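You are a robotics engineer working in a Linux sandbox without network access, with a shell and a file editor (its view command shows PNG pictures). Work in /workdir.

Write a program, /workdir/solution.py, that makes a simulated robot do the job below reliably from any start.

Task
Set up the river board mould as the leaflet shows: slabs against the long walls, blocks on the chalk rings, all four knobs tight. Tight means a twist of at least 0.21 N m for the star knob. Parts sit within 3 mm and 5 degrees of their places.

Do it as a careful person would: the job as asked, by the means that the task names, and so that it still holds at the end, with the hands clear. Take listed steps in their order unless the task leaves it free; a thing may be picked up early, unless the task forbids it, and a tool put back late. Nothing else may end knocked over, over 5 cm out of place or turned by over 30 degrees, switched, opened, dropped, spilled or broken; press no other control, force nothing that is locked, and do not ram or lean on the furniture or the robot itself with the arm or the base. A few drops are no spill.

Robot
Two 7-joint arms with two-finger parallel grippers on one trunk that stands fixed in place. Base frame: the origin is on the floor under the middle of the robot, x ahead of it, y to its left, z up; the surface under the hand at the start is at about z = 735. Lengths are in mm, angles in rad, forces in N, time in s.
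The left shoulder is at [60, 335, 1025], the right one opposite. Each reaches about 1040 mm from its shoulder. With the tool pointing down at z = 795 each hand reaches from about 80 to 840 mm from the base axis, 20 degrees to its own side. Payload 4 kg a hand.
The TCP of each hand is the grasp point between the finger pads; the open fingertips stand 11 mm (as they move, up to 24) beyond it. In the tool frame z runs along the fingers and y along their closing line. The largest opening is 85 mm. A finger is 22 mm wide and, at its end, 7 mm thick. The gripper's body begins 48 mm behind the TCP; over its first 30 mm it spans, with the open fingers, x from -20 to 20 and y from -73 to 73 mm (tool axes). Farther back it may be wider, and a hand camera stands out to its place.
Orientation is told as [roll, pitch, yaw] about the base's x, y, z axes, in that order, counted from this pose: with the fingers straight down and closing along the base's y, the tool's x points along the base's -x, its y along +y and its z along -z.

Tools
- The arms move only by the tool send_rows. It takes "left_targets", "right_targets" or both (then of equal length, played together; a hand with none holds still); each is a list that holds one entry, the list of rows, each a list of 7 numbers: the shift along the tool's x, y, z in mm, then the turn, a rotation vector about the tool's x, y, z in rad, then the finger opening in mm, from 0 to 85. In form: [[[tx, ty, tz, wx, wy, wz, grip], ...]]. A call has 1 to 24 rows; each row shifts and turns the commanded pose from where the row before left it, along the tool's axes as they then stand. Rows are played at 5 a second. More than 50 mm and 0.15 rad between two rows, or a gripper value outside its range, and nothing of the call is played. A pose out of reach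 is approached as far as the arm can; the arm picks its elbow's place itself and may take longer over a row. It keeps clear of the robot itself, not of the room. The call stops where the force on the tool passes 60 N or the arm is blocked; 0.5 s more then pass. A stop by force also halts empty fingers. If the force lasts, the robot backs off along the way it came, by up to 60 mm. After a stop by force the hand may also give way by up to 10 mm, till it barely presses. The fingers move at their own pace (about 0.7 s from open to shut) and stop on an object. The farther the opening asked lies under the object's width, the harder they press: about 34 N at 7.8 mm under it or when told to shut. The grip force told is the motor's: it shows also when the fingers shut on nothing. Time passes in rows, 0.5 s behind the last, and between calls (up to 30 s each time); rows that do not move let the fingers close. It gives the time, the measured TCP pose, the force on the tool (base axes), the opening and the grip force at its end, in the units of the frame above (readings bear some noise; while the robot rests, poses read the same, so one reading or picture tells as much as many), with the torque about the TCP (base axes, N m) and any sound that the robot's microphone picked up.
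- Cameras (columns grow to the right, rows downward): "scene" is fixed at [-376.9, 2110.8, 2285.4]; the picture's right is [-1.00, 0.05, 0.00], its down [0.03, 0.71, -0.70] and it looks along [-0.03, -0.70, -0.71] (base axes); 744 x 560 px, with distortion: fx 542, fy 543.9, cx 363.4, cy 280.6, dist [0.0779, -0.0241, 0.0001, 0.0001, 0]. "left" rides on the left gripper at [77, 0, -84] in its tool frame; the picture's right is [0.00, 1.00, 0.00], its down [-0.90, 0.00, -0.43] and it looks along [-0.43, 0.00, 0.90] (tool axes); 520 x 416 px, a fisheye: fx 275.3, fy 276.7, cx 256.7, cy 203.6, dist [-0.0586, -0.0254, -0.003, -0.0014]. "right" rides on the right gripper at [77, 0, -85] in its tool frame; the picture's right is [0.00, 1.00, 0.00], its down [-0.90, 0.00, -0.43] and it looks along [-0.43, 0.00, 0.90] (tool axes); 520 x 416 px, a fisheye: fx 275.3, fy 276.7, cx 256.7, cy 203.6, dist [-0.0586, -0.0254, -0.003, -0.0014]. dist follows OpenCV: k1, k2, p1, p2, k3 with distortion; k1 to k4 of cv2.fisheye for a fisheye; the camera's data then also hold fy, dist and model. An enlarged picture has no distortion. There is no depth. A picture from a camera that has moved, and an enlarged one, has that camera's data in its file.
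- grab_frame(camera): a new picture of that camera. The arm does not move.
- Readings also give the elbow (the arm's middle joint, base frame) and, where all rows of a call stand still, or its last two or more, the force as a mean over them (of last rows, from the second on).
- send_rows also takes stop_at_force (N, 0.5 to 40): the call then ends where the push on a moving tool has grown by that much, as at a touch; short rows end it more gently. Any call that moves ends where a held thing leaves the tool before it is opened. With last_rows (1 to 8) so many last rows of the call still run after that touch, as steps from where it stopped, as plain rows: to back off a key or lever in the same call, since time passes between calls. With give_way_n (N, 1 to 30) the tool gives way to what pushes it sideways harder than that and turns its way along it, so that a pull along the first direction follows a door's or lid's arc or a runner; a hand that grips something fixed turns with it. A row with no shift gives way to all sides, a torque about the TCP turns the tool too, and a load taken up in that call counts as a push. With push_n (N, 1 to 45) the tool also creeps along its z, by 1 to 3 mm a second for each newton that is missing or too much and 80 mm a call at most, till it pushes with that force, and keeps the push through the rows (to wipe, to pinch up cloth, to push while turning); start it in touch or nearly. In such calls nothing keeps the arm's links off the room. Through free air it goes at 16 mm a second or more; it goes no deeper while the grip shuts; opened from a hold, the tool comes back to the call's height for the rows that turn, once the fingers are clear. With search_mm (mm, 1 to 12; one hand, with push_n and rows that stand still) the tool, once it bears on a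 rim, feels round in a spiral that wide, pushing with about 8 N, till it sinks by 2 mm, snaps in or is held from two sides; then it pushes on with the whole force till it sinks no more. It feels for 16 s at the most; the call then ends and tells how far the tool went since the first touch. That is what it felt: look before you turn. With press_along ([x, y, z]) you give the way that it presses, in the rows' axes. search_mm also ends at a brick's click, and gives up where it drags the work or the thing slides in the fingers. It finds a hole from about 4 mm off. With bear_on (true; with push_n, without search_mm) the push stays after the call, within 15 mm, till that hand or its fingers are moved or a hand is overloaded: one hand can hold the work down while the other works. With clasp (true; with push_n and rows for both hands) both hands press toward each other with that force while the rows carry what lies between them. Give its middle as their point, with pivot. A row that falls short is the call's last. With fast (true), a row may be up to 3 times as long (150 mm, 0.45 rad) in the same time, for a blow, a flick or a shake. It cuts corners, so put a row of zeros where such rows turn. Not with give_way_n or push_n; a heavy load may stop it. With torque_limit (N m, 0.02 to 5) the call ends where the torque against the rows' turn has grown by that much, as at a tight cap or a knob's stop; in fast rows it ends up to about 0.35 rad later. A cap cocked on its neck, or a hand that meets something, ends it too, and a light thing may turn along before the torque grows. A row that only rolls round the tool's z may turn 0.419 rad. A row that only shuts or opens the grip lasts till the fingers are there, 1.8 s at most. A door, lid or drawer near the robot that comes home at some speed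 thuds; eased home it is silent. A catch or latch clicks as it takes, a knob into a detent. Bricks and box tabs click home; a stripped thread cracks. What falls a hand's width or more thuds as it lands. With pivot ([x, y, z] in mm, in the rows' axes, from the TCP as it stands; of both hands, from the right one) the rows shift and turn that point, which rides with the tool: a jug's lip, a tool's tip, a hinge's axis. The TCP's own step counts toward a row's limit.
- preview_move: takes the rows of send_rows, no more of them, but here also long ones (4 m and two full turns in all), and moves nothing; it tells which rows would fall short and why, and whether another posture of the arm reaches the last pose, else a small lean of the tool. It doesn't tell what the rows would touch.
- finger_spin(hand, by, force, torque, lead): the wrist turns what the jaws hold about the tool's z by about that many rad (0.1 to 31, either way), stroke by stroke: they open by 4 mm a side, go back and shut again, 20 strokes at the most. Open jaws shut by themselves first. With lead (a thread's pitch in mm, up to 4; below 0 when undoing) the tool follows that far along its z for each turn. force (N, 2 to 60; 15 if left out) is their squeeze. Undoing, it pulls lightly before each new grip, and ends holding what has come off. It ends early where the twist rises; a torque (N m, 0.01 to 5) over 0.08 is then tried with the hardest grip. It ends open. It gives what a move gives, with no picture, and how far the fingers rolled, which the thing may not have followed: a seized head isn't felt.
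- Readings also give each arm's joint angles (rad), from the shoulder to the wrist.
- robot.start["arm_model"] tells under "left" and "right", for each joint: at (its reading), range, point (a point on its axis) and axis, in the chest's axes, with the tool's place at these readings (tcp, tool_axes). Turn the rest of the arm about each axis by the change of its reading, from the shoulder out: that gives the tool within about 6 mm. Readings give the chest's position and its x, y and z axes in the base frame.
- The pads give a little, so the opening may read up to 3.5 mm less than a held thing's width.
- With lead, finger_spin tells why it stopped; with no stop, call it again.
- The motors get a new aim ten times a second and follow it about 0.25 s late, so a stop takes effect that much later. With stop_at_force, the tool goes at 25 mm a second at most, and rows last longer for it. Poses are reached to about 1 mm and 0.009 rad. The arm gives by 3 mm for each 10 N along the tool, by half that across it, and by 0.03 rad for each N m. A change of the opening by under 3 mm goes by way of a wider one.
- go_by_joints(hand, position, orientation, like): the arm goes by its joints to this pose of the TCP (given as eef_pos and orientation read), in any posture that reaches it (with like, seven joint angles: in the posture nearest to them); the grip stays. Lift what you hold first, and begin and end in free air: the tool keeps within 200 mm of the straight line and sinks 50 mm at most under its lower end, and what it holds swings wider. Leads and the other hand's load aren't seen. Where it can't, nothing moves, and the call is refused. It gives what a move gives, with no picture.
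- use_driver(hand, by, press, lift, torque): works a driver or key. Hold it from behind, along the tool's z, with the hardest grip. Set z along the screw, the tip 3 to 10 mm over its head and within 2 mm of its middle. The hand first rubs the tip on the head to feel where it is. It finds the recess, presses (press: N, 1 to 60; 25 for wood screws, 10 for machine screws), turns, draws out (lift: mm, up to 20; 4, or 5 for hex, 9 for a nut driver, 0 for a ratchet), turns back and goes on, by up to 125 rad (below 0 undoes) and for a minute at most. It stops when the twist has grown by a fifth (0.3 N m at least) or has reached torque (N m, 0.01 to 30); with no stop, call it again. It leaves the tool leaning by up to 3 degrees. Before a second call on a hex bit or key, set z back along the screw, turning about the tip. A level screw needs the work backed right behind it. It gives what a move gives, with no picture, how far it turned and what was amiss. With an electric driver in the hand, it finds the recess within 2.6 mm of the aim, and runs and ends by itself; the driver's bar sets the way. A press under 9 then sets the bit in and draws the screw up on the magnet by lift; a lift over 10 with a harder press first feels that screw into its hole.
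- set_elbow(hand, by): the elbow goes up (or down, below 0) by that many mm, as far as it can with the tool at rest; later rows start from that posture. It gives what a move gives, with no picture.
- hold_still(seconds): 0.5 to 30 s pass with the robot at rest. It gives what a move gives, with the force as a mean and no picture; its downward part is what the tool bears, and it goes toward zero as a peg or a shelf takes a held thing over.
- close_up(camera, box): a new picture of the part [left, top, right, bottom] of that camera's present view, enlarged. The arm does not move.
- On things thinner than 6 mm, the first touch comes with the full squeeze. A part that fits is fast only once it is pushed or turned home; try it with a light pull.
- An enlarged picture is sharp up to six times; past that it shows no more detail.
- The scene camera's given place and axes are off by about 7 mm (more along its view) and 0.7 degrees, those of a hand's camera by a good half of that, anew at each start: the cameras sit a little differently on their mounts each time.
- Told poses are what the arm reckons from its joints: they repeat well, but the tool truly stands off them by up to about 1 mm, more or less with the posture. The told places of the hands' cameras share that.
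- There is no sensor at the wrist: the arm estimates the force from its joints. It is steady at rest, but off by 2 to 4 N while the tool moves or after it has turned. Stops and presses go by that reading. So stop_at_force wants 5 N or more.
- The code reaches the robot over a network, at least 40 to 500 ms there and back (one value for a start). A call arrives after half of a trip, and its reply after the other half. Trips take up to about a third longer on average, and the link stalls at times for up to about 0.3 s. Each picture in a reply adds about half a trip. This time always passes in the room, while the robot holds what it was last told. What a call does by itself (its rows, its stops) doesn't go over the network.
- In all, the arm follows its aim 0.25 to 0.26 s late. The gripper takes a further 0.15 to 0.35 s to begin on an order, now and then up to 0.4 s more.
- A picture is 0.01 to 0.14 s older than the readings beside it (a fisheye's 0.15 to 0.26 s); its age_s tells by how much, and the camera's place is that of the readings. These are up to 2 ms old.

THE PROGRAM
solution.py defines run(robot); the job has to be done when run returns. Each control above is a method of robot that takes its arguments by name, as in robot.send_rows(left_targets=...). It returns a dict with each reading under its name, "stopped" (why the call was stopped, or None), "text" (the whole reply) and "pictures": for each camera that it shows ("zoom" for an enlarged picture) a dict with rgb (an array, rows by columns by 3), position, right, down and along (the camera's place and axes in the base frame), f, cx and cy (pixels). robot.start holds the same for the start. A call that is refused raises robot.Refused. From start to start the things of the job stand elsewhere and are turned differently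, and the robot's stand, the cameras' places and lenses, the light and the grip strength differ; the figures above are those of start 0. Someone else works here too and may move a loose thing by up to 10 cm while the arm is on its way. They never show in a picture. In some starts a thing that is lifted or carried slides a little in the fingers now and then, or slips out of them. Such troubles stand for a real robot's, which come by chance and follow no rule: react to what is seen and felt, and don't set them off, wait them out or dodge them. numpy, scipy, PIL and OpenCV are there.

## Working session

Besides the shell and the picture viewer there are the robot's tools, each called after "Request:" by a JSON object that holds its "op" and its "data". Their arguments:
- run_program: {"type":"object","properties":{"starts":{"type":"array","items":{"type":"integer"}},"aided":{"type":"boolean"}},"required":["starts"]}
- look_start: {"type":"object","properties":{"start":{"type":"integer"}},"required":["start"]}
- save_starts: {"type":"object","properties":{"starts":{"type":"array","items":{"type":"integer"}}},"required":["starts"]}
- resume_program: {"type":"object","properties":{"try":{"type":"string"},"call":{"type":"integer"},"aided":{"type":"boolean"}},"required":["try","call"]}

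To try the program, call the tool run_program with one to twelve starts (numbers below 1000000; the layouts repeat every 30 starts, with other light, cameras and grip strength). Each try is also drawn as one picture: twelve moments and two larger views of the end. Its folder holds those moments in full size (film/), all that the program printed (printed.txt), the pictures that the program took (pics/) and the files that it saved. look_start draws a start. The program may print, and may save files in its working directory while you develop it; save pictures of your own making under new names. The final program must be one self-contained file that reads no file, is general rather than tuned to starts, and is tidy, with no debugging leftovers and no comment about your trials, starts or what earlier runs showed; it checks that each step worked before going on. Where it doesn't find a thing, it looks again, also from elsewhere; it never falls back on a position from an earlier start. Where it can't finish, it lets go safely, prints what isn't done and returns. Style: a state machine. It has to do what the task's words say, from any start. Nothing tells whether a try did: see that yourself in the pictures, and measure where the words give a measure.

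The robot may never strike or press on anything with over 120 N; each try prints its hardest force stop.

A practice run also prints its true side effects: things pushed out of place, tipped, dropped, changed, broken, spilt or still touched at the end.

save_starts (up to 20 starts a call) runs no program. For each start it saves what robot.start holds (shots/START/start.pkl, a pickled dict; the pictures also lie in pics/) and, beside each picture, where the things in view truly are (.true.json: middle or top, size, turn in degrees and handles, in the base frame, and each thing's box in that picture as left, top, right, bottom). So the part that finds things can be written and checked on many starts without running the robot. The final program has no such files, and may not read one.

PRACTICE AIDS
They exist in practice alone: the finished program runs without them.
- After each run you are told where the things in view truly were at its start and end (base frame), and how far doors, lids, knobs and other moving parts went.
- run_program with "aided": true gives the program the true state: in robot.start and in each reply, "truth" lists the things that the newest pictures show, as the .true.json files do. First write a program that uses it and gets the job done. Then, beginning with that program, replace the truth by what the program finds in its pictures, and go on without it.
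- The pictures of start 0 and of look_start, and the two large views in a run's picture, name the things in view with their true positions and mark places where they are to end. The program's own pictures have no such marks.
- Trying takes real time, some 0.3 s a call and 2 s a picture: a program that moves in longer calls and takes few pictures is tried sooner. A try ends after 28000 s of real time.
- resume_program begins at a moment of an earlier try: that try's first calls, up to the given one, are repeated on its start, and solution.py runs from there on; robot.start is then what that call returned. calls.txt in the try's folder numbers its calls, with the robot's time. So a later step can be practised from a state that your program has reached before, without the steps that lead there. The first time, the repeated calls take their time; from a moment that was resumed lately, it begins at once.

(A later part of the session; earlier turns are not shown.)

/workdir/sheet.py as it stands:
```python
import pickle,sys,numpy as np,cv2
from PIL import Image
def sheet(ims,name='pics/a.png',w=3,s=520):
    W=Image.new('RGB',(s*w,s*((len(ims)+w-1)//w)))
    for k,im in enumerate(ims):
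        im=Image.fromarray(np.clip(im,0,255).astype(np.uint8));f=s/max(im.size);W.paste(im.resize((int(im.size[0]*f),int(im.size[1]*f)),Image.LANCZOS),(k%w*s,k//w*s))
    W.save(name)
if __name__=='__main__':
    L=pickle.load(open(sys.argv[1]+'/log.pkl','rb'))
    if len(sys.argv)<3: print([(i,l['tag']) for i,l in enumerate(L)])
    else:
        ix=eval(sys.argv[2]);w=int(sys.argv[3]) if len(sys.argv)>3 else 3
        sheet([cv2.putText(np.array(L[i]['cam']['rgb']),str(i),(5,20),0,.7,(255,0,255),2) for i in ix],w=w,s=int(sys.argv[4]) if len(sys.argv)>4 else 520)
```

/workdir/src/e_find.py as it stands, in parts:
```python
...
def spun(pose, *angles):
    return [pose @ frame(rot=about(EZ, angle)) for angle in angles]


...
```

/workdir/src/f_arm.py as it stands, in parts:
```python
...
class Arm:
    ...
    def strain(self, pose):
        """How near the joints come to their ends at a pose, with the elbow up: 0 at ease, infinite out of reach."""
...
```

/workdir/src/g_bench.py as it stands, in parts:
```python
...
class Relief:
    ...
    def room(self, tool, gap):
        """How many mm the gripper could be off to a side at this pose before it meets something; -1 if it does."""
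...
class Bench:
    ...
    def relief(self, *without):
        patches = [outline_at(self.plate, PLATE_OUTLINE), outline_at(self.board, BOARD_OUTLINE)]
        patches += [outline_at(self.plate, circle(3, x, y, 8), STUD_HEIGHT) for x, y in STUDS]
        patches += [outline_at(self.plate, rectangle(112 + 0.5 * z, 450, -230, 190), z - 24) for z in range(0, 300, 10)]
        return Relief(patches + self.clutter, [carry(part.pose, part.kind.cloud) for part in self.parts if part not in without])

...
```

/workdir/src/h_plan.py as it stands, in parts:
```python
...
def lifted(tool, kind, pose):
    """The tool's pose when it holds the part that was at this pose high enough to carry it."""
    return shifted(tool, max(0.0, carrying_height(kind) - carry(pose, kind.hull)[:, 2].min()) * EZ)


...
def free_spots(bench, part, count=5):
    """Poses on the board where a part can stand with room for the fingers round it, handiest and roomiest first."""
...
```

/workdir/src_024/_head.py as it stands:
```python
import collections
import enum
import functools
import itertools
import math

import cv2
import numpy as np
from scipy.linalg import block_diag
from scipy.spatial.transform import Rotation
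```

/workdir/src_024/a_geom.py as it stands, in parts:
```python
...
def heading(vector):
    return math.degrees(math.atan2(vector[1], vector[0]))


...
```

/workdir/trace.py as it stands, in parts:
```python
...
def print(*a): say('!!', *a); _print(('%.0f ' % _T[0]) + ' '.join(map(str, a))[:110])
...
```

```bash
cd /workdir && cat src/f_arm.py src/h_screw.py; cat tmp_a.py trace.py build.py st.py lg.py sh.py
```

```text
# ---------------------------------------------------------------- the arms

UPPER_ARM, FOREARM, HAND_LENGTH = 421.0, 314.0, 309.5
TOUCH = 10.0


class Setback(Exception):
    """A step did not go as planned."""


class Arm:
    """One arm with its gripper and camera. It keeps both the measured pose (tool) and the commanded one (aim)."""

    def __init__(self, robot, side):
        self.robot, self.side, self.sign = robot, side, 1 if side == "left" else -1
        self.shoulder = np.array([60.0, 330.0 * self.sign, 1025.0])
        self.read(robot.start)
        self.aim, self.goal, self.opening = self.tool, self.tool, min(85.0, self.gap)
        picture = robot.start["pictures"][side]
        self.lens = {k: v for k, v in picture.items() if k != "rgb"}
        self.mount = self.told_mount = inverse(self.tool) @ told_camera(picture)
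        self.white, self.strength, self.failures, self.other = np.ones(3), 34.0, [], None

    def read(self, reply):
        rot = Rotation.from_euler("xyz", reply[self.side + "_orientation"]).as_matrix()
        self.tool = frame(reply[self.side + "_eef_pos"], rot @ TOOL_DOWN)
        self.gap = reply[self.side + "_finger_gap"]
        self.squeeze = reply[self.side + "_grasp_force"]
        self.elbow = np.array(reply[self.side + "_elbow"])
        self.joints = reply[self.side + "_joint angles"]
        self.stopped, self.report = reply.get("stopped"), reply.get("text", "")

    def to_wrist(self, pose):
        return pose[:3, 3] - HAND_LENGTH * pose[:3, 2] - self.shoulder

    def strain(self, pose):
        """How near the joints come to their ends at a pose, with the elbow up: 0 at ease, infinite out of reach."""
        x, y, z = self.to_wrist(pose)
        span = math.hypot(x, y, z)
        if not 255 < span < 731 or min(pose[1, 3] * self.sign, (y + self.shoulder[1]) * self.sign) < -240:
            return math.inf
        rise = math.asin(z / span)
        upper = rise + math.acos((span ** 2 + UPPER_ARM ** 2 - FOREARM ** 2) / (2 * span * UPPER_ARM))
        lower = rise - math.acos((span ** 2 + FOREARM ** 2 - UPPER_ARM ** 2) / (2 * span * FOREARM))
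        ahead, left = np.array([[x, y, 0], [-y, x, 0]]) / math.hypot(x, y)
        forearm = math.cos(lower) * ahead + math.sin(lower) * EZ
        along = forearm @ pose[:3, :3]
        folded = (math.sin(lower) * ahead - math.cos(lower) * EZ) @ pose[:3, 2]
        roll = abs(math.atan2(along[1], along[0]))
        bend = math.acos(min(along[2], 1.0)) + max(0.0, span - 700) / 150
        margins = ((731 - span) / 30, (span - 255) / 30, (x - 120) / 50, (1.53 - upper) / 0.2, (folded - 0.15) / 0.25,
                   (1.95 - bend) / 0.25, (2.88 - roll) / 0.7)
        return math.inf if min(margins) < 0 else sum(2 * max(0, 1 - margin) ** 2 for margin in margins)

    def reluctance(self, pose):
        """The strain at a pose, and more for each time that a step has failed at a pose like it."""
        return self.strain(pose) + sum(2 * (np.abs(pose - other)[:2] < (0.2, 0.2, 0.2, 15)).all() for other in self.failures)

    def rows_along(self, poses, openings):
        steps = [inverse(a) @ b for a, b in zip([self.aim] + poses, poses)]
        return [[*np.round(step[:3, 3], 4).tolist(), *np.round(turn_of(step[:3, :3]), 6).tolist(), float(opening)]
                for step, opening in zip(steps, openings)]

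    def play(self, poses, openings=None, **options):
        """Run through the poses, a row each. False if the arm was stopped on the way."""
        openings = openings or [self.opening] * len(poses)
        for first in range(0, len(poses), 24):
            batch, grips = poses[first:first + 24], openings[first:first + 24]
            self.read(self.robot.send_rows(**{self.side + "_targets": [self.rows_along(batch, grips)]}, **options))
            self.goal, self.opening = poses[-1], grips[-1]
            if "out of reach" in self.report:
                self.aim = self.tool
                raise Setback("a pose was out of reach")
            if "push_n" in options or "now the measured one" in self.report:
                self.aim = self.tool
            else:
                self.aim = nearest_on([self.aim] + batch, self.tool) if self.stopped else batch[-1]
            if self.stopped:
                return False
        return True

    def unwound(self, pose, near=None):
        """A pose as a yaw and a lean; the yaw is counted on the turn that the wrist allows, or near a given one."""
        yaw = heading(-swing(pose[:3, 2], -EZ) @ pose[:3, 0])
        near = self.middle_yaw(pose) if near is None else near
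        return near + wrapped(yaw - near), turn_of((about(EZ, yaw) @ TOOL_DOWN).T @ pose[:3, :3])

    def middle_yaw(self, pose):
        return heading(self.to_wrist(pose)) + 180.0 * self.sign

    def path(self, goals, step):
        """Poses along straight lines through the goals, eased at each of them."""
        poses = [self.aim]
        yaw_a, lean_a = self.unwound(self.aim, self.middle_yaw(self.aim) - self.sign * math.degrees(self.joints[6]))
        for goal in goals:
            start, (yaw_b, lean_b) = poses[-1][:3, 3], self.unwound(goal, yaw_a)
            if abs(yaw_b - yaw_a) > 10:
                yaw_b = self.unwound(goal)[0]
            swept = math.radians(abs(yaw_b - yaw_a)) + size(lean_b - lean_a)
            count = int(max(size(goal[:3, 3] - start) / step, swept / 0.146)) + 1
            speeds = np.r_[0.5, np.ones(count - 1), 0.5] if count > 1 or step > 20 else np.ones(1)
            poses += [frame(start + u * (goal[:3, 3] - start),
                            about(EZ, yaw_a + u * (yaw_b - yaw_a)) @ TOOL_DOWN @ turn(lean_a + u * (lean_b - lean_a)))
                      for u in np.cumsum(np.r_[speeds, [0] * (goal is not goals[-1])]) / speeds.sum()]
            yaw_a, lean_a = yaw_b, lean_b
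        return poses[1:]

    def move(self, *goals, step=46.0, rest=0, **options):
        poses = self.path(goals, step)
        return self.play(poses + poses[-1:] * rest, **options)

    def go(self, *goals, **options):
        """A move through free air, which nothing should stop. The readings then take the drift out of the aim."""
        if not self.move(*goals, **options):
            raise Setback("the arm was stopped on its way")
        self.aim = part_way(self.aim, self.tool, 1.0 if apart(self.aim, self.tool)[0] > 2.0 else 0.4)

    def settle(self, goal):
        """Go to a pose nearby, and once more if the readings show the hand off it by more than its usual play."""
        self.go(goal, step=12)
        distance, angle = apart(self.tool, goal)
        if distance > 1.0 or angle > 0.5:
            self.go(goal, step=12)

    def sink(self, bottom, *stages):
        """Go down on the line through a pose, in stages of (height above it, step), until a touch. True if none came."""
        heights = [self.aim[2, 3] - bottom[2, 3]]
        for height, step in stages:
            heights += list(np.linspace(heights[-1], height, max(0, math.ceil((heights[-1] - height) / step)) + 1)[1:])
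        return self.play([shifted(bottom, height * EZ) for height in heights[1:]], stop_at_force=TOUCH)

    def wriggle(self, bottom, high, low, radius=1.4):
        """Go down between two heights above a pose in small circles, so that a held part finds its guides."""
        angles = np.arange(21) * np.pi / 4
        offsets = np.c_[radius * np.cos(angles), radius * np.sin(angles), np.linspace(high, low, len(angles))]
        return self.play([shifted(bottom, offset) for offset in [*offsets, low * EZ]], stop_at_force=TOUCH + 4)

    def press(self, poses, force, **options):
        """Run through the poses while pressing straight down."""
        return self.play(poses, push_n=force, press_along=(-self.aim[2, :3]).round(4).tolist(), **options)

    def grip(self, opening, rest=0):
        self.opening = float(np.clip(opening, 0, 85))
        return self.play([self.aim] * (1 + rest))

    def back_out(self):
        """Draw the hand up and inward if it has come to the end of its reach."""
        if "out of reach" in self.report:
            easy = pointing_down([450, 150 * self.sign, 1050], self.unwound(self.aim)[0])
            self.move(part_way(self.aim, easy, 0.3), step=5, stop_at_force=2 * TOUCH)

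    def unfold(self, place):
        """Swing the arm to a place by its joints if it stands with its shoulder turned backward."""
        if abs(self.joints[0]) > 1.7 or self.joints[1] < 0:
            roll = self.sign * math.pi / 2
            self.read(self.robot.go_by_joints(hand=self.side, position=place, orientation=[0, 0, roll],
                                              like=[0, 0.3, 0, 1.6, 0, 1.2, roll]))
            self.aim = self.tool

    def raise_elbow(self):
        """Bring the elbow back on top if it has drifted to a side."""
        sideways = unit(np.cross(EZ, self.to_wrist(self.tool)))
        if abs((self.elbow - self.shoulder) @ sideways) > 140:
            self.read(self.robot.set_elbow(hand=self.side, by=200))
            self.aim = self.tool

    def look(self, at=None, radius=None):
        """A new picture, enlarged round a place where that shows it better."""
        if at is not None:
            point = carry(inverse(self.tool @ self.mount), at)
            middle, half = project(self.lens, point), max(44.0, self.lens["f"] * math.atan2(radius, size(point)))
            low, high = np.maximum(middle - half, 0), np.minimum(middle + half, (520, 416))
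            if half < 150 and (high - low).min() > half:
                reply = self.robot.close_up(camera=self.side, box=[int(v) for v in (*low, *high)])
                return View(reply["pictures"]["zoom"], self)
        return View(self.robot.grab_frame(camera=self.side)["pictures"][self.side], self)


def nearest_on(poses, tool):
    """The pose on a path that comes nearest to the tool's."""
    poses_near = []
    for a, b in zip(poses, poses[1:]):
        way, gone = (np.r_[to[:3, 3] - a[:3, 3], 100 * turn_of(to[:3, :3] @ a[:3, :3].T)] for to in (b, tool))
        share = np.clip(gone @ way / (way @ way + 1e-9), 0, 1)
        poses_near.append((size(gone - share * way), part_way(a, b, share)))
    return min(poses_near, key=lambda entry: entry[0])[1]


# ---------------------------------------------------------------- turning a knob

KNOB_OPENING, FULL_SQUEEZE_AT = 41.0, 7.8
RUNNING_GRIP, TIGHTENING_GRIP = 9.0, 21.0


class Screwing:
    """A knob on its stud, and the strokes of the hand that turns it. Angles fall as it is done up."""

    def __init__(self, arm, strokes, knob, seat):
        self.arm, self.strokes, self.knob = arm, strokes, knob
        self.angle, self.turned, self.times_tight = self.hand_angle(strokes.high - 130), 0.0, 0
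        self.note(seat)

    def note(self, seat):
        """Take over the knob's pose as it was last measured. After five turns the thread tells its height better."""
        self.seat = seat[:3, 3]
        self.flats, self.height = heading(self.knob.pose[:3, 0]), self.knob.place[2] - self.seat[2]
        if self.turned > 5 * 360:
            self.height = min(self.height, 1.0)

    def hand_angle(self, near):
        return near + wrapped(heading((self.arm.tool @ inverse(self.strokes.hold.pose))[:3, 0]) - near)

    def tool(self, angle, height):
        return self.strokes.tool(self.seat + max(height, 0.0) * EZ, angle)

    def sweep(self, to, carrying, **options):
        """Turn the hand to an angle; with the knob in its fingers it follows the thread down."""
        count = math.ceil(abs(to - self.angle) / (8.3 if self.strokes.hold.lean else 17.0 if carrying else 23.5))
        sunk = carrying * KNOB_PITCH * (self.angle - to) / 360
        through = self.arm.play([self.tool(self.angle + u * (to - self.angle), self.height - u * sunk)
                                 for u in np.linspace(0, 1, count + 1)], **options)
        if not through:
            to = self.hand_angle((self.angle + to) / 2)
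        if carrying:
            self.turned += self.angle - to
            self.height -= KNOB_PITCH * (self.angle - to) / 360
            self.flats = to + np.interp(self.arm.gap, [KNOB_FLATS + 0.8, KNOB_FLATS + 2.4, KNOB_TIPS], [0, 15, 30])
            self.knob.pose = frame(self.seat + max(self.height, 0.0) * EZ, about(EZ, self.flats))
        self.angle = to
        return through

    def take_hold(self, force):
        """Open, go back to the start of a stroke and shut on two flats of the star with a force."""
        arm = self.arm
        arm.grip(KNOB_OPENING)
        if not self.sweep(self.strokes.high - (self.strokes.high - self.flats) % 60, False):
            raise Setback("the open fingers met something at a knob")
        if size((arm.tool - arm.aim)[:2, 3]) > 1.3:
            arm.go(arm.aim)
        arm.grip(KNOB_FLATS - FULL_SQUEEZE_AT * min(1.0, force / arm.strength))
        if not KNOB_FLATS - 1.5 < arm.gap < KNOB_TIPS + 1.5:
            raise Setback("the fingers did not close on the knob")

    def stroke(self):
        """One light stroke. False if the knob did not keep up with the fingers."""
        self.take_hold(RUNNING_GRIP)
        gap, room = self.arm.gap, self.angle - self.strokes.low
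        through = self.sweep(self.angle - room + (room - 30) % 60, True, torque_limit=0.8)
        return through and abs(self.arm.gap - gap) < 0.9

    def forces_fingers_apart(self):
        """Turn in small steps with a firm grip. True once the star, held by its flats, rides the fingers open."""
        self.take_hold(TIGHTENING_GRIP)
        on_flats = False
        for _ in range(int(min(130, self.angle - self.strokes.low) // 8)):
            on_flats |= self.arm.gap < KNOB_FLATS + 1.0
            self.sweep(self.angle - 8, True)
            if on_flats and self.arm.gap > KNOB_FLATS + 1.4:
                return True
        return False


CASES=[dict(RESUME=('027_start145',59),UNTIL=lambda job: len(job.bench.seated())>=1,MAXS=4),
dict(RESUME=('027_start145',104),UNTIL=lambda job: len(job.bench.seated())>=2,MAXS=6),
dict(RESUME=('024_start142',584),UNTIL=lambda job: len(job.bench.seated(KNOB))>=4,MAXS=5),
dict(RESUME=('025_start16',173),START='SURVEY',MAXS=6),
dict(RESUME=('025_start15',200),START='SURVEY',MAXS=6),
dict(RESUME=('024_start143',235),UNTIL=lambda job: len(job.bench.seated(SLAB))>=2,MAXS=8)]


# ---- development tracing
import pickle, time, io, sys, os
np.set_printoptions(precision=2, suppress=True, linewidth=220)
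_OUT = open('out.txt', 'w'); _LOG = open('log.pks', 'wb'); _N = [0, 0]; _T = [0.0]
def say(*a): _print(*a, file=_OUT, flush=True)
_print = print
def print(*a): say('!!', *a); _print(('%.0f ' % _T[0]) + ' '.join(map(str, a))[:110])
def pz(p): return 'None' if p is None else f"{p[:3,3]} yaw {heading(p[:3,0]):.1f} up {p[:3,2]*100}"
def dump(kind, **kw): pickle.dump(dict(kind=kind, call=_N[0], **kw), _LOG); _LOG.flush()
def _who():
    f = sys._getframe(2); n = []
    while f and len(n) < 2:
        if f.f_code.co_name not in ('play', '_play', 'move', 'wait', '_read', 'read', '_vinit', 'look', '<listcomp>', 'step', '_step', 'run'): n.append(f.f_code.co_name)
        f = f.f_back
    return '<'.join(n)
_read0 = Arm.read
def _read(s, r):
    _read0(s, r); h = s.side; _T[0] = r['time']
    extra = [l for l in r.get('text', '').split('\n') if l and not l.startswith(('time', 'left_', 'right_', 'chest', 'left joints', 'right joints'))]
    say(' #%d' % _N[0], r['time'], _who(), h[0], r[h+'_eef_pos'], r[h+'_orientation'], 'F', r[h+'_force'], 'M', r[h+'_moment'], 'gap', r[h+'_finger_gap'], r[h+'_grasp_force'], 'q', np.array(r[h+'_joint angles']), ' | '.join(extra)[:330] if _N[0] else '')
Arm.read = _read
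_play0 = Arm.play
def _play(s, poses, *a, **k):
    r = _play0(s, poses, *a, **k)
    if len(poses): say('     err', s.tool[:3, 3] - poses[-1][:3, 3], np.degrees(turn_of(s.tool[:3, :3] @ poses[-1][:3, :3].T)), len(poses))
    return r
Arm.play = _play
_vinit0 = View.__init__
def _vinit(s, picture, arm):
    _vinit0(s, picture, arm); s.number = _N[1]; _N[1] += 1
    dump('view', cam=picture, hand=arm.side, gap=arm.gap, told_mount=arm.told_mount, mount=arm.mount, white=arm.white, tag=_who(), number=s.number)
    say(' view', s.number, _who(), arm.side[0], picture.get('model', 'zoom'))
View.__init__ = _vinit
class _Robot:
    def __init__(s, r): s.r = r; s.start = r.start; s.Refused = r.Refused
    def __getattr__(s, n):
        def f(**kw):
            _N[0] += 1
            return getattr(s.r, n)(**kw)
        return f
class _P(pickle.Pickler):
    def persistent_id(s, o):
        if isinstance(o, Kind): return ('kind', o.name)
        if isinstance(o, Slot): return ('slot', o.name)
        if isinstance(o, _Robot): return ('robot',)
        if isinstance(o, View): return ('view', o.number, o.arm.side)
        if isinstance(o, type) and o.__name__ in globals() and globals()[o.__name__] is o and o.__name__ != 'Rotation': return ('class', o.__name__)
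        if type(o) in (Plan, Drop, Drag): return ('nt', type(o).__name__, o._asdict())
    def reducer_override(s, o):
        if type(o) in (Job, Arm, Bench, Part, Hold, Strokes, Screwing): return (object.__new__, (type(o),), o.__dict__)
        return NotImplemented
_step0 = Job.step
def _step(s, state):
    b = io.BytesIO(); _P(b).dump(s); dump('job', state=state.name, job=b.getvalue(), views=_N[1], time=_T[0])
    t = time.process_time(); say('==', state.name, '#%d' % _N[0], 't %.0f' % _T[0])
    new = _step0(s, state); p = s.part
    if state.name in ('CALIBRATE', 'SURVEY', 'SEARCH', 'FIND_MOULD') and s.bench:
        say('   plate', pz(s.bench.plate))
        for q in s.bench.loose(): say('   part', q.kind.name, pz(q.pose), '%.2f' % q.rating)
    elif state.name in ('CHOOSE', 'APPROACH') and s.plan:
        P = s.plan; say('   plan', P.part.kind.name, pz(P.part.pose), 'r%.2f' % P.part.rating, P.arm.side, 'cost %.1f' % P.cost, 'hold', P.hold.pose[:3, 3], 'lean', P.hold.lean, 'roll', P.hold.roll, 'open %.0f/%.0f/%.0f' % (P.hold.width, P.opening, P.drop.opening), P.drop.slot and P.drop.slot.name)
    elif p and s.bench: say('   ', p.kind.name, pz(inverse(s.bench.plate) @ p.pose), 'r%.2f' % p.rating, p.slot and p.slot.name, '| plate', pz(s.bench.plate)[:38], p.screwing and 'turned %.0f h %.1f' % (p.screwing.turned, p.screwing.height) or '')
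    if state.name == 'INSPECT':
        for q in s.bench.parts: say('   seen', q.kind.name, (inverse(s.bench.plate) @ q.pose)[:3, 3], q.slot and q.slot.name)
    say('   cpu %.1f' % (time.process_time() - t))
    return new
Job.step = _step
_fh0 = Bench.fit_held
def _fh(s, part, tool, views):
    a = part.pose; r = _fh0(s, part, tool, views)
    try: return r
    finally: say('   held', 'SLID' if r else '', 'shift', (part.pose[:3, 3] - a[:3, 3]) @ tool[:3, :3], 'turn', np.degrees(turn_of(part.pose[:3, :3] @ a[:3, :3].T)) @ tool[:3, :3], 'r%.2f' % part.rating)
Bench.fit_held = _fh
exec(open('/workdir/restore.py').read()) if 'RESUME' in globals() or 'CASES' in globals() else None
_run0 = run
def run(robot):
    t = time.time()
    try:
        if 'CASES' in globals():
            for c in CASES:
                if any(l['kind'] == 'job' and l['call'] == c['RESUME'][1] and abs(l['time'] - robot.start['time']) < 1.5 for l in records(c['RESUME'][0])): globals().update(c)
            assert 'RESUME' in globals(), robot.start['time']
        if 'RESUME' in globals():
            job, state, rec = restore(*RESUME, _Robot(robot)); _N[:] = rec['call'], rec['views']
            for v in job.views: dump('view', **{k: x for k, x in v.log.items() if k not in ('kind', 'call')})
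            state = State[globals().get('START', state.name)]
            while state is not State.DONE and state.name not in globals().get('STOP_AT', ()) and job.setbacks < globals().get('MAXS', 99) and not globals().get('UNTIL', lambda job: False)(job): state = job.step(state)
        else: _run0(_Robot(robot))
    except BaseException:
        import traceback; say(traceback.format_exc()); _print(traceback.format_exc()[-300:])
    _print('real %.0f cpu %.0f calls %d pics %d' % (time.time() - t, time.process_time(), _N[0], _N[1]))
import glob,sys
s=''.join(open(f).read() for f in ['/workdir/src/_head.py']+sorted(glob.glob('/workdir/src/[a-z]*.py')))
for a in sys.argv[1:]: s+=open(a).read()
open('/workdir/solution.py','w').write(s.rstrip()+'\n');compile(s,'s','exec');print(len(s.split('\n')),'lines')
import sys,re
run,a,b=sys.argv[1],int(sys.argv[2]),int(sys.argv[3]);o=[];n=0
for l in open(f'/workdir/runs/{run}/out.txt'):
    m=re.match(r'== (\w+) #(\d+)',l)
    if m:
        n=int(m.group(2))
        if a<=n<=b and m.group(1) in ('SEARCH','SURVEY','HAND_OVER','PUT_ASIDE','SET_DOWN','DRAG','FIND_MOULD','INSPECT','FINISH'): o.append(f'{m.group(1)}#{n}')
        last=m.group(1)
    elif a<=n<=b:
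        if l.startswith('!!'): o.append('!!'+l[3:70].strip())
        m=re.match(r'   plan (.*?) \[(.*?)\].* (left|right) cost (\S+).* lean (\S+) roll (\S+) open \S+ (.*)',l)
        if m and last=='APPROACH': o.append(f'\n#{n} {m[1]} {m[3][0]} c{m[4]} L{m[5]}'+(f' R{m[6]}' if m[6]!='0' else '')+' >'+m[7].replace(m[1],'').strip())
print(' '.join(o))
import sys,re
run,a,b=sys.argv[1],int(sys.argv[2]),int(sys.argv[3]);mode=sys.argv[4] if len(sys.argv)>4 else ''
n=0
for l in open(f'/workdir/runs/{run}/out.txt'):
    m=re.match(r'( #|== \w+ #)(\d+)',l)
    if m: n=int(m.group(2))
    if a<=n<=b:
        if l.startswith('   cpu') and float(l.split()[1])<2: continue
        if l.startswith('     err') and mode!='e': continue
        if mode=='s' and l.startswith((' #',' view')): continue
        if mode!='q': l=re.sub(r' q \[.*?\]','',l)
        if mode!='m': l=re.sub(r' M \[.*?\]','',l)
        print(re.sub(r' +',' ',l.rstrip())[:260])
from dev import *
R=[l for l in records(sys.argv[1]) if l['kind']=='view']
ix=eval(sys.argv[2]);w=int(sys.argv[3]) if len(sys.argv)>3 else 3
sheet([lab(R[i]['cam']['rgb'],i) for i in ix],w=w,s=int(sys.argv[4]) if len(sys.argv)>4 else 500)
```

```bash
cd /workdir && cat src/_head.py src/a_geom.py src/b_view.py src/d_parts.py
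```

```text
import collections
import enum
import functools
import itertools
import math
import operator

import cv2
import numpy as np
from scipy.linalg import block_diag
from scipy.spatial import cKDTree
from scipy.spatial.transform import Rotation


# ---------------------------------------------------------------- rigid frames

EX, EY, EZ = np.eye(3)
TOOL_DOWN = np.diag([-1.0, 1.0, -1.0])
LATTICE = np.array(list(itertools.product(np.linspace(-1, 1, 5), repeat=3)))


def turn(vector):
    """Rotation matrix of a rotation vector."""
    return Rotation.from_rotvec(np.array(vector, float)).as_matrix()


def turn_of(rot):
    return Rotation.from_matrix(rot).as_rotvec()


def about(axis, degrees):
    return turn(np.asarray(axis) * math.radians(degrees))


def frame(place=(0, 0, 0), rot=None):
    pose = np.eye(4)
    pose[:3, 3] = place
    if rot is not None:
        pose[:3, :3] = rot
    return pose


def inverse(pose):
    return frame(-pose[:3, :3].T @ pose[:3, 3], pose[:3, :3].T)


def carry(pose, points):
    return np.asarray(points, float) @ pose[:3, :3].T + pose[:3, 3]


def shifted(pose, by):
    return frame(pose[:3, 3] + by, pose[:3, :3])


def unit(vectors):
    vectors = np.asarray(vectors, float)
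    return vectors / (np.linalg.norm(vectors, axis=-1, keepdims=True) + 1e-12)


def size(vector):
    return float(np.linalg.norm(vector))


def angle_between(a, b):
    return math.degrees(math.acos(np.clip(unit(a) @ unit(b), -1, 1)))


def apart(a, b):
    """The distance and the angle in degrees between two poses."""
    return size(a[:3, 3] - b[:3, 3]), math.degrees(size(turn_of(a[:3, :3].T @ b[:3, :3])))


def part_way(a, b, share):
    return frame(a[:3, 3] + share * (b[:3, 3] - a[:3, 3]), turn(share * turn_of(b[:3, :3] @ a[:3, :3].T)) @ a[:3, :3])


def heading(vector):
    return math.degrees(math.atan2(vector[1], vector[0]))


def wrapped(degrees, period=360.0):
    return (degrees + period / 2) % period - period / 2


def swing(a, b):
    """The least rotation that takes direction a to direction b."""
    return turn(unit(np.cross(a, b)) * math.radians(angle_between(a, b)))


def pointing_down(place, yaw):
    return frame(place, about(EZ, yaw) @ TOOL_DOWN)


def box_between(low, high, pose=None):
    """An oriented box: its pose and its half sizes."""
    low, high = np.minimum(low, high).astype(float), np.maximum(low, high).astype(float)
    middle = frame((low + high) / 2)
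    return (middle if pose is None else pose @ middle), (high - low) / 2


def placed(boxes, pose):
    return [(pose @ middle, half) for middle, half in boxes]


def hidden_by(boxes, eye, points, margin=0.0):
    """Which of the points lie behind one of the boxes, seen from the eye."""
    hidden = np.zeros(len(points), bool)
    for middle, half in boxes:
        start = (eye - middle[:3, 3]) @ middle[:3, :3]
        way = (points - eye) @ middle[:3, :3] + 1e-9
        a, b = (-half - margin - start) / way, (half + margin - start) / way
        enter, leave = np.minimum(a, b).max(1), np.maximum(a, b).min(1)
        hidden |= (enter < leave) & (leave > 0) & (enter < 1 - 3.0 / np.linalg.norm(way, axis=1))
    return hidden


def ramp(values, low, high):
    return np.clip((values - low) / (high - low), 0, 1)


# ---------------------------------------------------------------- pictures

class View:
    """One picture of a hand camera, with the state of that hand when it was taken."""

    def __init__(self, picture, arm):
        self.arm, self.lens = arm, {k: v for k, v in picture.items() if k != "rgb"}
        self.rgb = cv2.GaussianBlur(np.asarray(picture["rgb"], np.float32), (0, 0), 0.6)
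        self.tool = told_camera(picture) @ inverse(arm.told_mount)
        self.gap = arm.gap
        self.clear = self.clear_pixels()

    @property
    def camera(self):
        return self.tool @ self.arm.mount

    @property
    def eye(self):
        return self.camera[:3, 3]

    def tint(self):
        """Red over green and blue over green as logarithms, and the brightness, all free of the camera's cast."""
        rgb = self.rgb / self.arm.white / np.percentile(self.rgb.mean(2)[self.clear > 0], 75) + 0.04
        return np.float32([np.log(rgb[..., 0] / rgb[..., 1]), np.log(rgb[..., 2] / rgb[..., 1]), rgb.mean(2)])

    def clear_pixels(self):
        """1 where the picture shows the room, 0 on its border and on the gripper."""
        v, u = np.indices(self.rgb.shape[:2])
        clear = np.zeros(u.shape, np.uint8)
        clear[4:-4, 4:-4] = 1
        if self.lens.get("model") == "fisheye":
            clear[np.hypot(u - self.lens["cx"], v - self.lens["cy"]) > 0.92 * self.lens["f"]] = 0
        for middle, half in gripper_boxes(self.gap)[:-1]:
            corners = carry(inverse(self.arm.mount) @ middle, LATTICE * (half + 1.5))
            for y in (-0.75, -0.25, 0.25, 0.75):
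                pixels = project(self.lens, corners[(np.abs(LATTICE[:, 1] - y) < 0.3) & (corners[:, 2] > 5)])
                cv2.fillConvexPoly(clear, cv2.convexHull(np.round(pixels).astype(np.int32)), 0)
        return clear.astype(np.float32)

    def beside(self, clouds):
        """0 where the picture shows one of these convex clouds of points, else 1."""
        mask = np.ones(self.clear.shape, np.float32)
        for cloud in clouds:
            cv2.fillConvexPoly(mask, cv2.convexHull(np.round(self.pixels(cloud)).astype(np.int32)), 0)
        return cv2.erode(mask, np.ones((3, 3), np.uint8))

    def pixels(self, points):
        return project(self.lens, carry(inverse(self.camera), points))

    def shows(self, pixels):
        return self.sample(pixels, self.clear) > 0.99

    def sample(self, pixels, image=None):
        flat = np.asarray(pixels, np.float32).reshape(-1, 2)
        count = len(flat)
        flat = np.resize(flat, (count // 1024 + 1, 1024, 2))
        image = self.rgb if image is None else image
        values = cv2.remap(image, flat, None, cv2.INTER_LINEAR, borderMode=cv2.BORDER_REPLICATE)
        return values.reshape(-1, *image.shape[2:])[:count].reshape(*pixels.shape[:-1], *image.shape[2:])


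def told_camera(picture):
    u, _, v = np.linalg.svd(np.array([picture["right"], picture["down"], picture["along"]]).T)
    return frame(picture["position"], u @ v)


def project(lens, points):
    """Pixel indices of points given in the camera's own frame."""
    x, y, z = points[..., 0], points[..., 1], points[..., 2]
    if lens.get("model") == "fisheye":
        radius = np.hypot(x, y) + 1e-9
        angle = np.minimum(np.arctan2(radius, z), 1.3)
        k, square = lens["dist"], angle * angle
        scale = angle * (1 + square * (k[0] + square * (k[1] + square * (k[2] + square * k[3])))) / radius
    else:
        scale = 1 / np.maximum(z, 1e-3)
    return np.stack([lens["cx"] - 0.5 + lens["f"] * x * scale,
                     lens["cy"] - 0.5 + lens.get("fy", lens["f"]) * y * scale], -1)


# ---------------------------------------------------------------- the kit and the gripper, in mm

TABLE_Z, BOARD_Z, PLATE_Z = 735.0, 753.0, 769.0
STUD_X, STUD_Y, STUD_HEIGHT = 68.0, 55.0, 61.0
STUDS = [(sx * STUD_X, sy * STUD_Y) for sy in (-1, 1) for sx in (-1, 1)]
GROOVE_Y, RECESS_Y, RECESS_DEPTH = 108.0, -152.0, 3.0
PLATE_OUTLINE, PLATE_MIDDLE = rectangle(-85, 85, -175, 135), np.array([0.0, -20.0, 0.0])
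BOARD_OUTLINE, TO_TABLE_EDGE = rectangle(-165, 165, -375, 375), 200.0
TUB_LENGTH, TUB_WIDTH, TUB_Z, CLOTH_Z = 310.0, 240.0, 820.0, 765.0
SLAB_BACK, RING_Y = -23.0, -5.0
LIVE_EDGE = [(100, 15.3), (90, 17.5), (80, 19.3), (70, 20.7), (60, 21.3), (50, 21.5), (40, 22.3), (30, 24.0),
             (20, 25.3), (10, 25.3), (0, 24.0), (-10, 21.0), (-20, 17.0), (-30, 14.3), (-40, 14.0), (-50, 14.7),
             (-60, 15.3), (-80, 15.5), (-100, 15.3)]
KNOB_FLATS, KNOB_TIPS, KNOB_PITCH = 27.6, 31.9, 1.0
FINGER_THICKNESS = 14.0


def tip_reach(gap):
    """How far the fingertips stand beyond the TCP at an opening."""
    return min(24.3, math.sqrt(56.9 ** 2 - (gap / 2 - 5.4) ** 2) - 32.1)


def gripper_boxes(gap):
    """The gripper, the wrist and the camera as boxes in the tool frame; the first four are the fingers."""
    tip, half = tip_reach(gap), gap / 2
    sided = [([-11, half, tip - 38], [11, half + 7.5, tip]),
             ([-9, half + 7, tip - 38], [9, half + FINGER_THICKNESS, tip - 5]),
             ([-19.5, half, tip - 56], [19.5, half + 16, tip - 38]),
             ([-14, half + 10, tip - 56], [14, half + 28, tip - 38]),
             ([-19.5, min(half, 8), -90], [19.5, 61 + 0.15 * gap, tip - 56])]
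    boxes = [box_between(np.multiply(low, [1, s, 1]), np.multiply(high, [1, s, 1]))
             for low, high in sided for s in (-1, 1)]
    return boxes + [box_between([-32, -42, -100], [32, 42, -60.5]), box_between([-46, -46, -300], [46, 46, -100])]


@functools.cache
def gripper_points(gap):
    """Points on the gripper, its wrist and its camera; all but the fingers are taken a little larger."""
    points = []
    for index, (middle, half) in enumerate(gripper_boxes(gap) + [box_between([40, -16, -118], [100, 16, -74])]):
        half = half + (0 if index < 4 else 2)
        step = 3 if index < 4 else 5 if index < 10 else 12
        grid = np.stack(np.meshgrid(*[np.linspace(-h, h, math.ceil(2 * h / step) + 1) for h in half]), -1).reshape(-1, 3)
        points.append(carry(middle, grid[np.isclose(np.abs(grid), half).any(1)]))
    return np.vstack(points)


def plate_edges(studs_from=3.0):
    studs = [uprights(circle(2.8, x, y), studs_from, STUD_HEIGHT - 3, 2.5) for x, y in STUDS]
    return np.vstack([rim(PLATE_OUTLINE, 0, 1, 8, sign=-1), mark(circle(17, 0, RECESS_Y), 0, 1, sign=1)] + studs)


def long_wall_marks():
    return [mark(circle(4, x, 0, 16), 20 * up, up, weight=2) for x in (-STUD_Y, STUD_Y) for up in (-1, 1)]


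def slab_marks():
    return [mark(circle(radius, x, RING_Y), 11, 1, sign)
            for x in (-STUD_Y, STUD_Y) for radius, sign in ((13.0, 1), (14.3, -1))]


def bar_marks():
    return [mark(circle(4.3, x, 0, 20), 5 * up, up, sign=1) for x in (-STUD_X, STUD_X) for up in (-1, 1)]


def knob_marks():
    return [mark(circle(6.8), 10, 1, sign=-1, weight=2), mark(circle(3.4, count=16), 10, 1, sign=1, weight=2),
            mark(circle(3.2, count=16), -10, -1, sign=1)]


def level_marks():
    return [mark(circle(3.7, count=16), 7.5, 1, sign=-1), mark(circle(7.2), 7.5, 1, sign=-1),
            mark(circle(7.7), 7.5, 1, sign=1)]


def grooved_outline():
    notches = [(sx * x, y) for sx in (1, -1) for x, y in [(115, 8), (115, 3), (101, 3), (101, 8)][::sx]]
    return np.array([(-125, -8), (125, -8), (125, 8)] + notches + [(-125, 8)], float)


def star_outline():
    angles = np.arange(72) * np.pi / 36
    radii = 14.95 - 1.35 * np.cos(6 * angles)
    return np.c_[radii * np.cos(angles), radii * np.sin(angles)]


def tub_outline(length, width, corner=30.0):
    arc = circle(corner, count=24)
    return arc + np.sign(arc + 1e-3 * np.roll(arc, -1, 0)) * [length / 2 - corner, width / 2 - corner]


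def tub_edges():
    return np.vstack([mark(tub_outline(TUB_LENGTH - 7, TUB_WIDTH - 7, 26), 0, 1, 1, 8),
                      mark(tub_outline(TUB_LENGTH, TUB_WIDTH), 0, 1, -1, 8)])


def is_red(red, blue, light):
    return ramp(red + blue / 2, 0.2, 0.38)


def is_walnut(red, blue, light):
    return ramp(red + blue / 2, 0.04, 0.1) * ramp(red + blue / 2, 0.42, 0.3)


def is_blue(red, blue, light):
    return ramp(blue - red, 0.3, 0.6)


def is_green(red, blue, light):
    return ramp(blue, -0.25, -0.5) * ramp(red, 0, -0.08)


def is_pine(red, blue, light):
    return ramp(red - blue, 0.14, 0.24) * ramp(np.abs(red + blue / 2), 0.12, 0.06)


def is_grey(red, blue, light):
    return ramp(np.abs(red) + np.abs(blue), 0.28, 0.14)


def is_black(red, blue, light):
    brass = ramp(blue, -0.3, -0.45) * ramp(red, -0.03, 0.05)
    dark = ramp(light - 0.8 * np.minimum(blue, 0), 0.8, 0.4)
    return np.maximum(brass, dark * ramp(np.abs(red) + np.maximum(blue, 0), 0.26, 0.16))


class Kind:
    """A sort of part: prisms (outline, low, high) with marks on them, and a colour.

    It looks the same after a turn of `period` degrees, and the fingers reach down its sides by one of `depths`.
    """

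    def __init__(self, name, prisms, colour, marks, period, depths, edge_radius=1.0):
        self.name, self.colour, self.depths = name, colour, depths
        self.spins = range(0, 360, period)
        self.cloud = np.vstack([surface_points(*layer) for layer in prisms])
        low, high = self.cloud.min(0), self.cloud.max(0)
        self.length, self.width, self.height = np.round(high - low, 1)
        self.hull = (low + high) / 2 + LATTICE * (high - low) / 2
        self.round = self.length < 40
        step = 1.5 if self.round else 4.0
        self.body = np.vstack([prism(*layer, step) for layer in prisms])
        self.body[:, 18] = edge_radius
        self.edges = np.vstack([self.body, *marks])
        self.box = box_between(low * 0.8, high * 0.8) if self.round else box_between(low, high)

    @property
    def seated_edges(self):
        """The edges to go by in the mould, where studs stand in the holes of the long walls."""
        return self.body if self is LONG_WALL else self.edges

    def lying(self, rot, foot):
        """The pose in which the part, turned like this, touches a level floor with its middle over a point of it."""
        return frame(foot + min(-(self.cloud @ rot[2]).min(), KNOB_FLATS / 2 if self is KNOB else math.inf) * EZ, rot)

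    @property
    def rests(self):
        """The tilts at which it can lie on a level floor."""
        return {KNOB: (0, 57, 90, 180), SLAB: (0, 90, 180)}.get(self, (0, 90))

    def settled(self, rot):
        """The nearest way to lie on a level floor."""
        side = unit(rot[2] * [self.round, 1, 0])
        ups = [math.cos(tilt) * EZ + math.sin(tilt) * side for tilt in np.radians(self.rests)]
        return swing(rot @ max(ups, key=lambda up: up @ rot[2]), EZ) @ rot


LONG_WALL = Kind("long wall", [(grooved_outline(), -20, 20)], is_red, long_wall_marks(), 360, (27, 18))
SHORT_WALL = Kind("short wall", [(rectangle(-64, 64, -6, 6), -20, 20)], is_red, (), 180, (27, 18))
SLAB = Kind("slab", [(np.array([(-100, SLAB_BACK), (100, SLAB_BACK)] + LIVE_EDGE), -11, 11)], is_walnut,
            slab_marks(), 360, (14, 8))
BLOCK = Kind("block", [(circle(12, count=48), -9, 9)], is_blue, (), 15, (13,), 2.0)
BAR = Kind("clamp bar", [(rectangle(-86, 86, -12, 12), -5, 5)], is_grey, bar_marks(), 180, (8,))
KNOB = Kind("knob", [(star_outline(), 1, 10), (circle(9), -10, 1)], is_black, knob_marks(), 15, (13,), 2.5)
LEVEL = Kind("spirit level", [(circle(16, count=48), -7.5, 7)], is_green, level_marks(), 15, (8.5,))
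KIT = {LONG_WALL: 2, SHORT_WALL: 2, SLAB: 2, BLOCK: 4, BAR: 2, KNOB: 4, LEVEL: 1}


class Slot:
    """A place that the leaflet shows, in the plate's frame. What guides the part in rises `entry` above it."""

    def __init__(self, name, kind, place, yaw, entry):
        self.name, self.kind, self.entry = f"{name} {kind.name}".strip(), kind, entry
        self.pose = frame(place, about(EZ, yaw))


SIDES, ENDS = {"near": -1, "far": 1}, {"right": -1, "left": 1}
CORNERS = {f"{side} {end}": (x, y) for side, x in SIDES.items() for end, y in ENDS.items()}
LEAFLET = ([Slot(name, LONG_WALL, (STUD_X * x, 0, 20), 90 * x, STUD_HEIGHT) for name, x in SIDES.items()]
           + [Slot(name, SHORT_WALL, (0, GROOVE_Y * y, 20), 0, 40) for name, y in ENDS.items()]
           + [Slot(name, SLAB, (37 * x, 0, 11), 90 * x, 40) for name, x in SIDES.items()]
           + [Slot(name, BLOCK, (42 * x, STUD_Y * y, 31), 0, 0) for name, (x, y) in CORNERS.items()]
           + [Slot(name, BAR, (0, STUD_Y * y, 45), 0, 21) for name, y in ENDS.items()]
           + [Slot(name, KNOB, (STUD_X * x, STUD_Y * y, 60), 0, 11) for name, (x, y) in CORNERS.items()]
           + [Slot("", LEVEL, (0, RECESS_Y, 7.5 - RECESS_DEPTH), 0, RECESS_DEPTH)])
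```

```bash
cd /workdir && python st.py 032_start15 0 2000 | cut -c1-400 | tail -20; echo; python st.py 031_start16 800 2000 | cut -c1-300; python lg.py 032_start15 240 300 s | tail -30 | cut -c1-200
```

```text
SURVEY#200 
#241 slab l c7.8 L-20 R180 >None HAND_OVER#248 PUT_ASIDE#259 !!PUT_ASIDE: there is no free spot PUT_ASIDE#260 !!PUT_ASIDE: there is no free spot PUT_ASIDE#261 !!PUT_ASIDE: there is no free spot PUT_ASIDE#262 !!PUT_ASIDE: there is no free spot PUT_ASIDE#263 !!PUT_ASIDE: there is no free spot PUT_ASIDE#264 !!PUT_ASIDE: there is no free spot


#843 knob r c35.6 L150 >None SET_DOWN#853 
#859 knob r c0.6 L0 >None !!GRASP: the fingers did not close on a knob 
#869 knob r c10.4 L90 >None 
#875 knob r c0.9 L0 >None 
#885 knob r c8.3 L60 >None 
#892 knob r c0.6 L0 >None 
#902 knob r c0.6 L0 >None 
#910 knob r c0.6 L0 >None 
#924 knob r c35.6 L150 >None SET_DOWN#933 
#939 knob l c38.0 L150 >None FINISH#948 !!Not done: far right knob, spirit level
== HAND_OVER #248 t 758
 slab [-77.48 -96.14 241.43] yaw 78.0 up [-19.45 -96.62 -16.91] r0.77 None | plate [579.6 95.28 769. ] yaw -0.2 up [
== PUT_ASIDE #259 t 788
!! PUT_ASIDE: there is no free spot
 slab [-77.48 -96.14 241.43] yaw 78.0 up [-19.45 -96.62 -16.91] r0.77 None | plate [579.6 95.28 769. ] yaw -0.2 up [
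== RECOVER #259 t 788
 slab [-77.48 -96.14 241.43] yaw 78.0 up [-19.45 -96.62 -16.91] r0.77 None | plate [579.6 95.28 769. ] yaw -0.2 up [
== PUT_ASIDE #260 t 790
!! PUT_ASIDE: there is no free spot
 slab [-77.48 -96.14 241.43] yaw 78.0 up [-19.45 -96.62 -16.91] r0.77 None | plate [579.6 95.28 769. ] yaw -0.2 up [
== RECOVER #260 t 790
 slab [-77.48 -96.14 241.43] yaw 78.0 up [-19.45 -96.62 -16.91] r0.77 None | plate [579.6 95.28 769. ] yaw -0.2 up [
== PUT_ASIDE #261 t 792
!! PUT_ASIDE: there is no free spot
 slab [-77.48 -96.14 241.43] yaw 78.0 up [-19.45 -96.62 -16.91] r0.77 None | plate [579.6 95.28 769. ] yaw -0.2 up [
== RECOVER #261 t 792
 slab [-77.48 -96.14 241.43] yaw 78.0 up [-19.45 -96.62 -16.91] r0.77 None | plate [579.6 95.28 769. ] yaw -0.2 up [
== PUT_ASIDE #262 t 794
!! PUT_ASIDE: there is no free spot
 slab [-77.48 -96.14 241.43] yaw 78.0 up [-19.45 -96.62 -16.91] r0.77 None | plate [579.6 95.28 769. ] yaw -0.2 up [
== RECOVER #262 t 794
 slab [-77.48 -96.14 241.43] yaw 78.0 up [-19.45 -96.62 -16.91] r0.77 None | plate [579.6 95.28 769. ] yaw -0.2 up [
== PUT_ASIDE #263 t 795
!! PUT_ASIDE: there is no free spot
 slab [-77.48 -96.14 241.43] yaw 78.0 up [-19.45 -96.62 -16.91] r0.77 None | plate [579.6 95.28 769. ] yaw -0.2 up [
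== RECOVER #263 t 795
 slab [-77.48 -96.14 241.43] yaw 78.0 up [-19.45 -96.62 -16.91] r0.77 None | plate [579.6 95.28 769. ] yaw -0.2 up [
== PUT_ASIDE #264 t 797
!! PUT_ASIDE: there is no free spot
 slab [-77.48 -96.14 241.43] yaw 78.0 up [-19.45 -96.62 -16.91] r0.77 None | plate [579.6 95.28 769. ] yaw -0.2 up [
```

```bash
cd /workdir && cat dev.py restore.py | cut -c1-260
```

```text
import pickle,glob,sys,types,json
_src=''.join(open(f).read() for f in ['/workdir/src/_head.py']+sorted(glob.glob('/workdir/src/[a-z]*.py')))
exec(compile(_src,'solution','exec'),globals())
from sheet import sheet
np.set_printoptions(precision=2,suppress=True,linewidth=200)
def load(run):
    L=pickle.load(open(run+'/log.pkl','rb'));arms={};V=[]
    for l in L:
        if l['hand'] not in arms:
            tm=l.get('told_mount')
            if tm is None: tm=inverse(frame(*l['pose']))@told_camera(l['cam'])
            arms[l['hand']]=types.SimpleNamespace(told_mount=tm,mount=tm.copy(),side=l['hand'])
        a=arms[l['hand']];a.gap=l['gap'];v=View(l['cam'],a);v.tag=l['tag'];v.log=l;V.append(v)
    return V,arms
def draw(view,items,k=2,blockers=()):
    im=cv2.resize(np.array(view.log['cam']['rgb']),None,fx=k,fy=k,interpolation=cv2.INTER_CUBIC)
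    for e,p in items:
        _,X,_,_=visible_edges(view,e,p,blockers)
        for u in (view.pixels(X)+.5)*k-.5: cv2.circle(im,tuple(np.round(u*8).astype(int).tolist()),8,(0,255,255),-1,cv2.LINE_AA,3)
    return im
def plane(view,T,u0,u1,v0,v1,res,step=10):
    U,W=np.meshgrid(np.arange(u0,u1,res),np.arange(v1,v0,-res))
    im=view.sample(view.pixels(carry(T,np.stack([U,W,0*U],-1)))).clip(0,255)
    im=(255*(im/255)**.7).astype(np.uint8).copy()
    for v in np.arange(np.ceil(v0/step)*step,v1,step):
        cv2.putText(im,str(int(v)),(0,int((v1-v)/res)),0,.35,(255,0,255),1)
        for u in np.arange(np.ceil(u0/step)*step,u1,step): cv2.circle(im,(int(round((u-u0)/res)),int(round((v1-v)/res))),1,(0,255,255),-1)
    for u in np.arange(np.ceil(u0/step)*step,u1,step): cv2.putText(im,str(int(u)),(int((u-u0)/res)-8,10),0,.35,(255,0,255),1)
    return im
def pz(p): return f"{p[:3,3]} yaw {heading(p[:3,0]):.2f} up {p[:3,2]*100}"
if 'gripper_boxes' not in globals():
    def gripper_boxes(gap): return [box_between([-12,s*gap/2,-30],[12,s*(gap/2+9),24]) for s in(1,-1)]+[box_between([-20,s*gap/2,-80],[20,s*75,-12]) for s in(1,-1)]+[box_between([-38,-40,-150],[38,40,-60])]
def load_start(s):
    d=pickle.load(open(f'/workdir/shots/{s}/start.pkl','rb'));V=[]
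    for h in ('left','right'):
        tool=frame(d[h+'_eef_pos'],Rotation.from_euler('xyz',d[h+'_orientation']).as_matrix()@TOOL_DOWN)
        tm=inverse(tool)@told_camera(d['pictures'][h]);a=types.SimpleNamespace(told_mount=tm,mount=tm.copy(),side=h,gap=d[h+'_finger_gap'])
        v=View(d['pictures'][h],a);v.log=dict(cam=d['pictures'][h]);V.append(v)
    return V
def truth(s):
    th={}
    for c in ('scene','left','right'):
        for t in json.load(open(f'/workdir/shots/{s%30}/pics/000_{c}.true.json'))['things']: th[(t['name'],tuple(t['centre']))]=t
    return [th[k] for k in sorted(th)]
def records(run):
    out=[]
    with open(f'/workdir/runs/{run}/log.pks','rb') as f:
        while True:
            try: out.append(pickle.load(f))
            except Exception: return out
def loadv(run,told=False):
    arms={};V=[]
    for l in records(run):
        if l['kind']!='view': continue
        a=arms.setdefault(l['hand'],types.SimpleNamespace(told_mount=l['told_mount'],side=l['hand']))
        a.mount=l['told_mount'].copy() if told else l['mount'];a.gap=l['gap'];v=View(l['cam'],a);v.tag=l['tag'];v.log=l;v.number=len(V);V.append(v)
    return V,arms
def lab(im,t): return cv2.putText(np.ascontiguousarray(np.clip(im,0,255).astype(np.uint8)),str(t),(5,22),0,.7,(255,0,255),2)
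exec(open('/workdir/restore.py').read())
import pickle, io, types
def records(run):
    out = []
    with open(f'/workdir/runs/{run}/log.pks', 'rb') as f:
        while True:
            try: out.append(pickle.load(f))
            except Exception: return out
def rebuild(l, arm):
    v = object.__new__(View); gap, mount = arm.gap, arm.mount; arm.gap = l['gap']
    globals().get('_vinit0', View.__init__)(v, l['cam'], arm); arm.gap = gap; v.number = l['number']; v.log = l
    return v
def restore(run, call, robot=None, state=None, R=None):
    R = R or records(run); rec = [l for l in R if l['kind'] == 'job' and l['call'] == call and state in (None, l['state'])][0]
    class U(pickle.Unpickler):
        def persistent_load(s, p):
            if p[0] == 'kind': return [k for k in KIT if k.name == p[1]][0]
            if p[0] == 'slot': return [k for k in LEAFLET if k.name == p[1]][0]
            if p[0] == 'robot': return robot
            if p[0] == 'class': return globals()[p[1]]
            if p[0] == 'nt': return globals()[p[1]](**{k: p[2].get(k) for k in globals()[p[1]]._fields})
            return p
    job = U(io.BytesIO(rec['job'])).load(); V = {l['number']: l for l in R if l['kind'] == 'view'}
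    arms = {a.side: a for a in job.arms}
    job.views = [rebuild(V[p[1]], arms[p[2]]) for p in job.views]
    for a in job.arms: a.__dict__.setdefault('joints',[0,.3,0,0,0,0,a.__dict__.get('roll')])
    job.arms[0].other,job.arms[1].other=job.arms[::-1]
    if job.plan: job.plan.hold.__dict__.setdefault('roll',0)
    for a in job.arms: a.__dict__.setdefault('failures',[]); a.__dict__.setdefault('goal',a.aim)
    if job.plan: job.plan.hold.__dict__.setdefault('offset',0); job.plan.hold.__dict__.setdefault('tilt',0)
    for q in (job.bench.parts if job.bench else [])+([job.part] if job.part else []): q.__dict__.setdefault('misses',0)
    if job.bench: job.bench.__dict__.setdefault('uneven',[])
    for k in ('inspected','dragging'): job.__dict__.setdefault(k, None)
    if robot is None: job.view_no = lambda n: rebuild(V[n], arms[V[n]['hand']])
    return job, State[rec['state']], rec
```

```bash
cd /workdir && cat > t40.py <<'E'
from dev import *
import time
job,st,rec=restore('032_start15',259,state='PUT_ASIDE')
b=job.bench;p=job.part;h=job.plan.hold
print(job.arm.side,h.offset,h.lean,h.roll,h.tilt,h.width)
t=time.time();sp=free_spots(b,p,8);print(len(sp),time.time()-t)
rel=b.relief(p)
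for s in sp:
    print(s[:3,3],round(heading(s[:3,0])),[ (round(job.arm.strain(w@h.pose),1),round(job.arm.strain(lifted(w@h.pose,p.kind,w)),1),rel.room(w@h.pose,h.width)) for w in spun(s,0,180)])
H=rel.widened[0].astype(float)/10
im=cv2.applyColorMap(np.uint8(np.clip((H-730)*2.5,0,255)),cv2.COLORMAP_JET)[::-1,::-1][350:1000,250:1450]
cv2.imwrite('pics/a.png',im)
E
python t40.py
```

```text
right -30.000000000000004 40 0 0 40.22222222222222
1 0.5082695484161377
[ 538.94 -214.63  763.99] 0 [(inf, inf, 7), (inf, inf, 7)]
```

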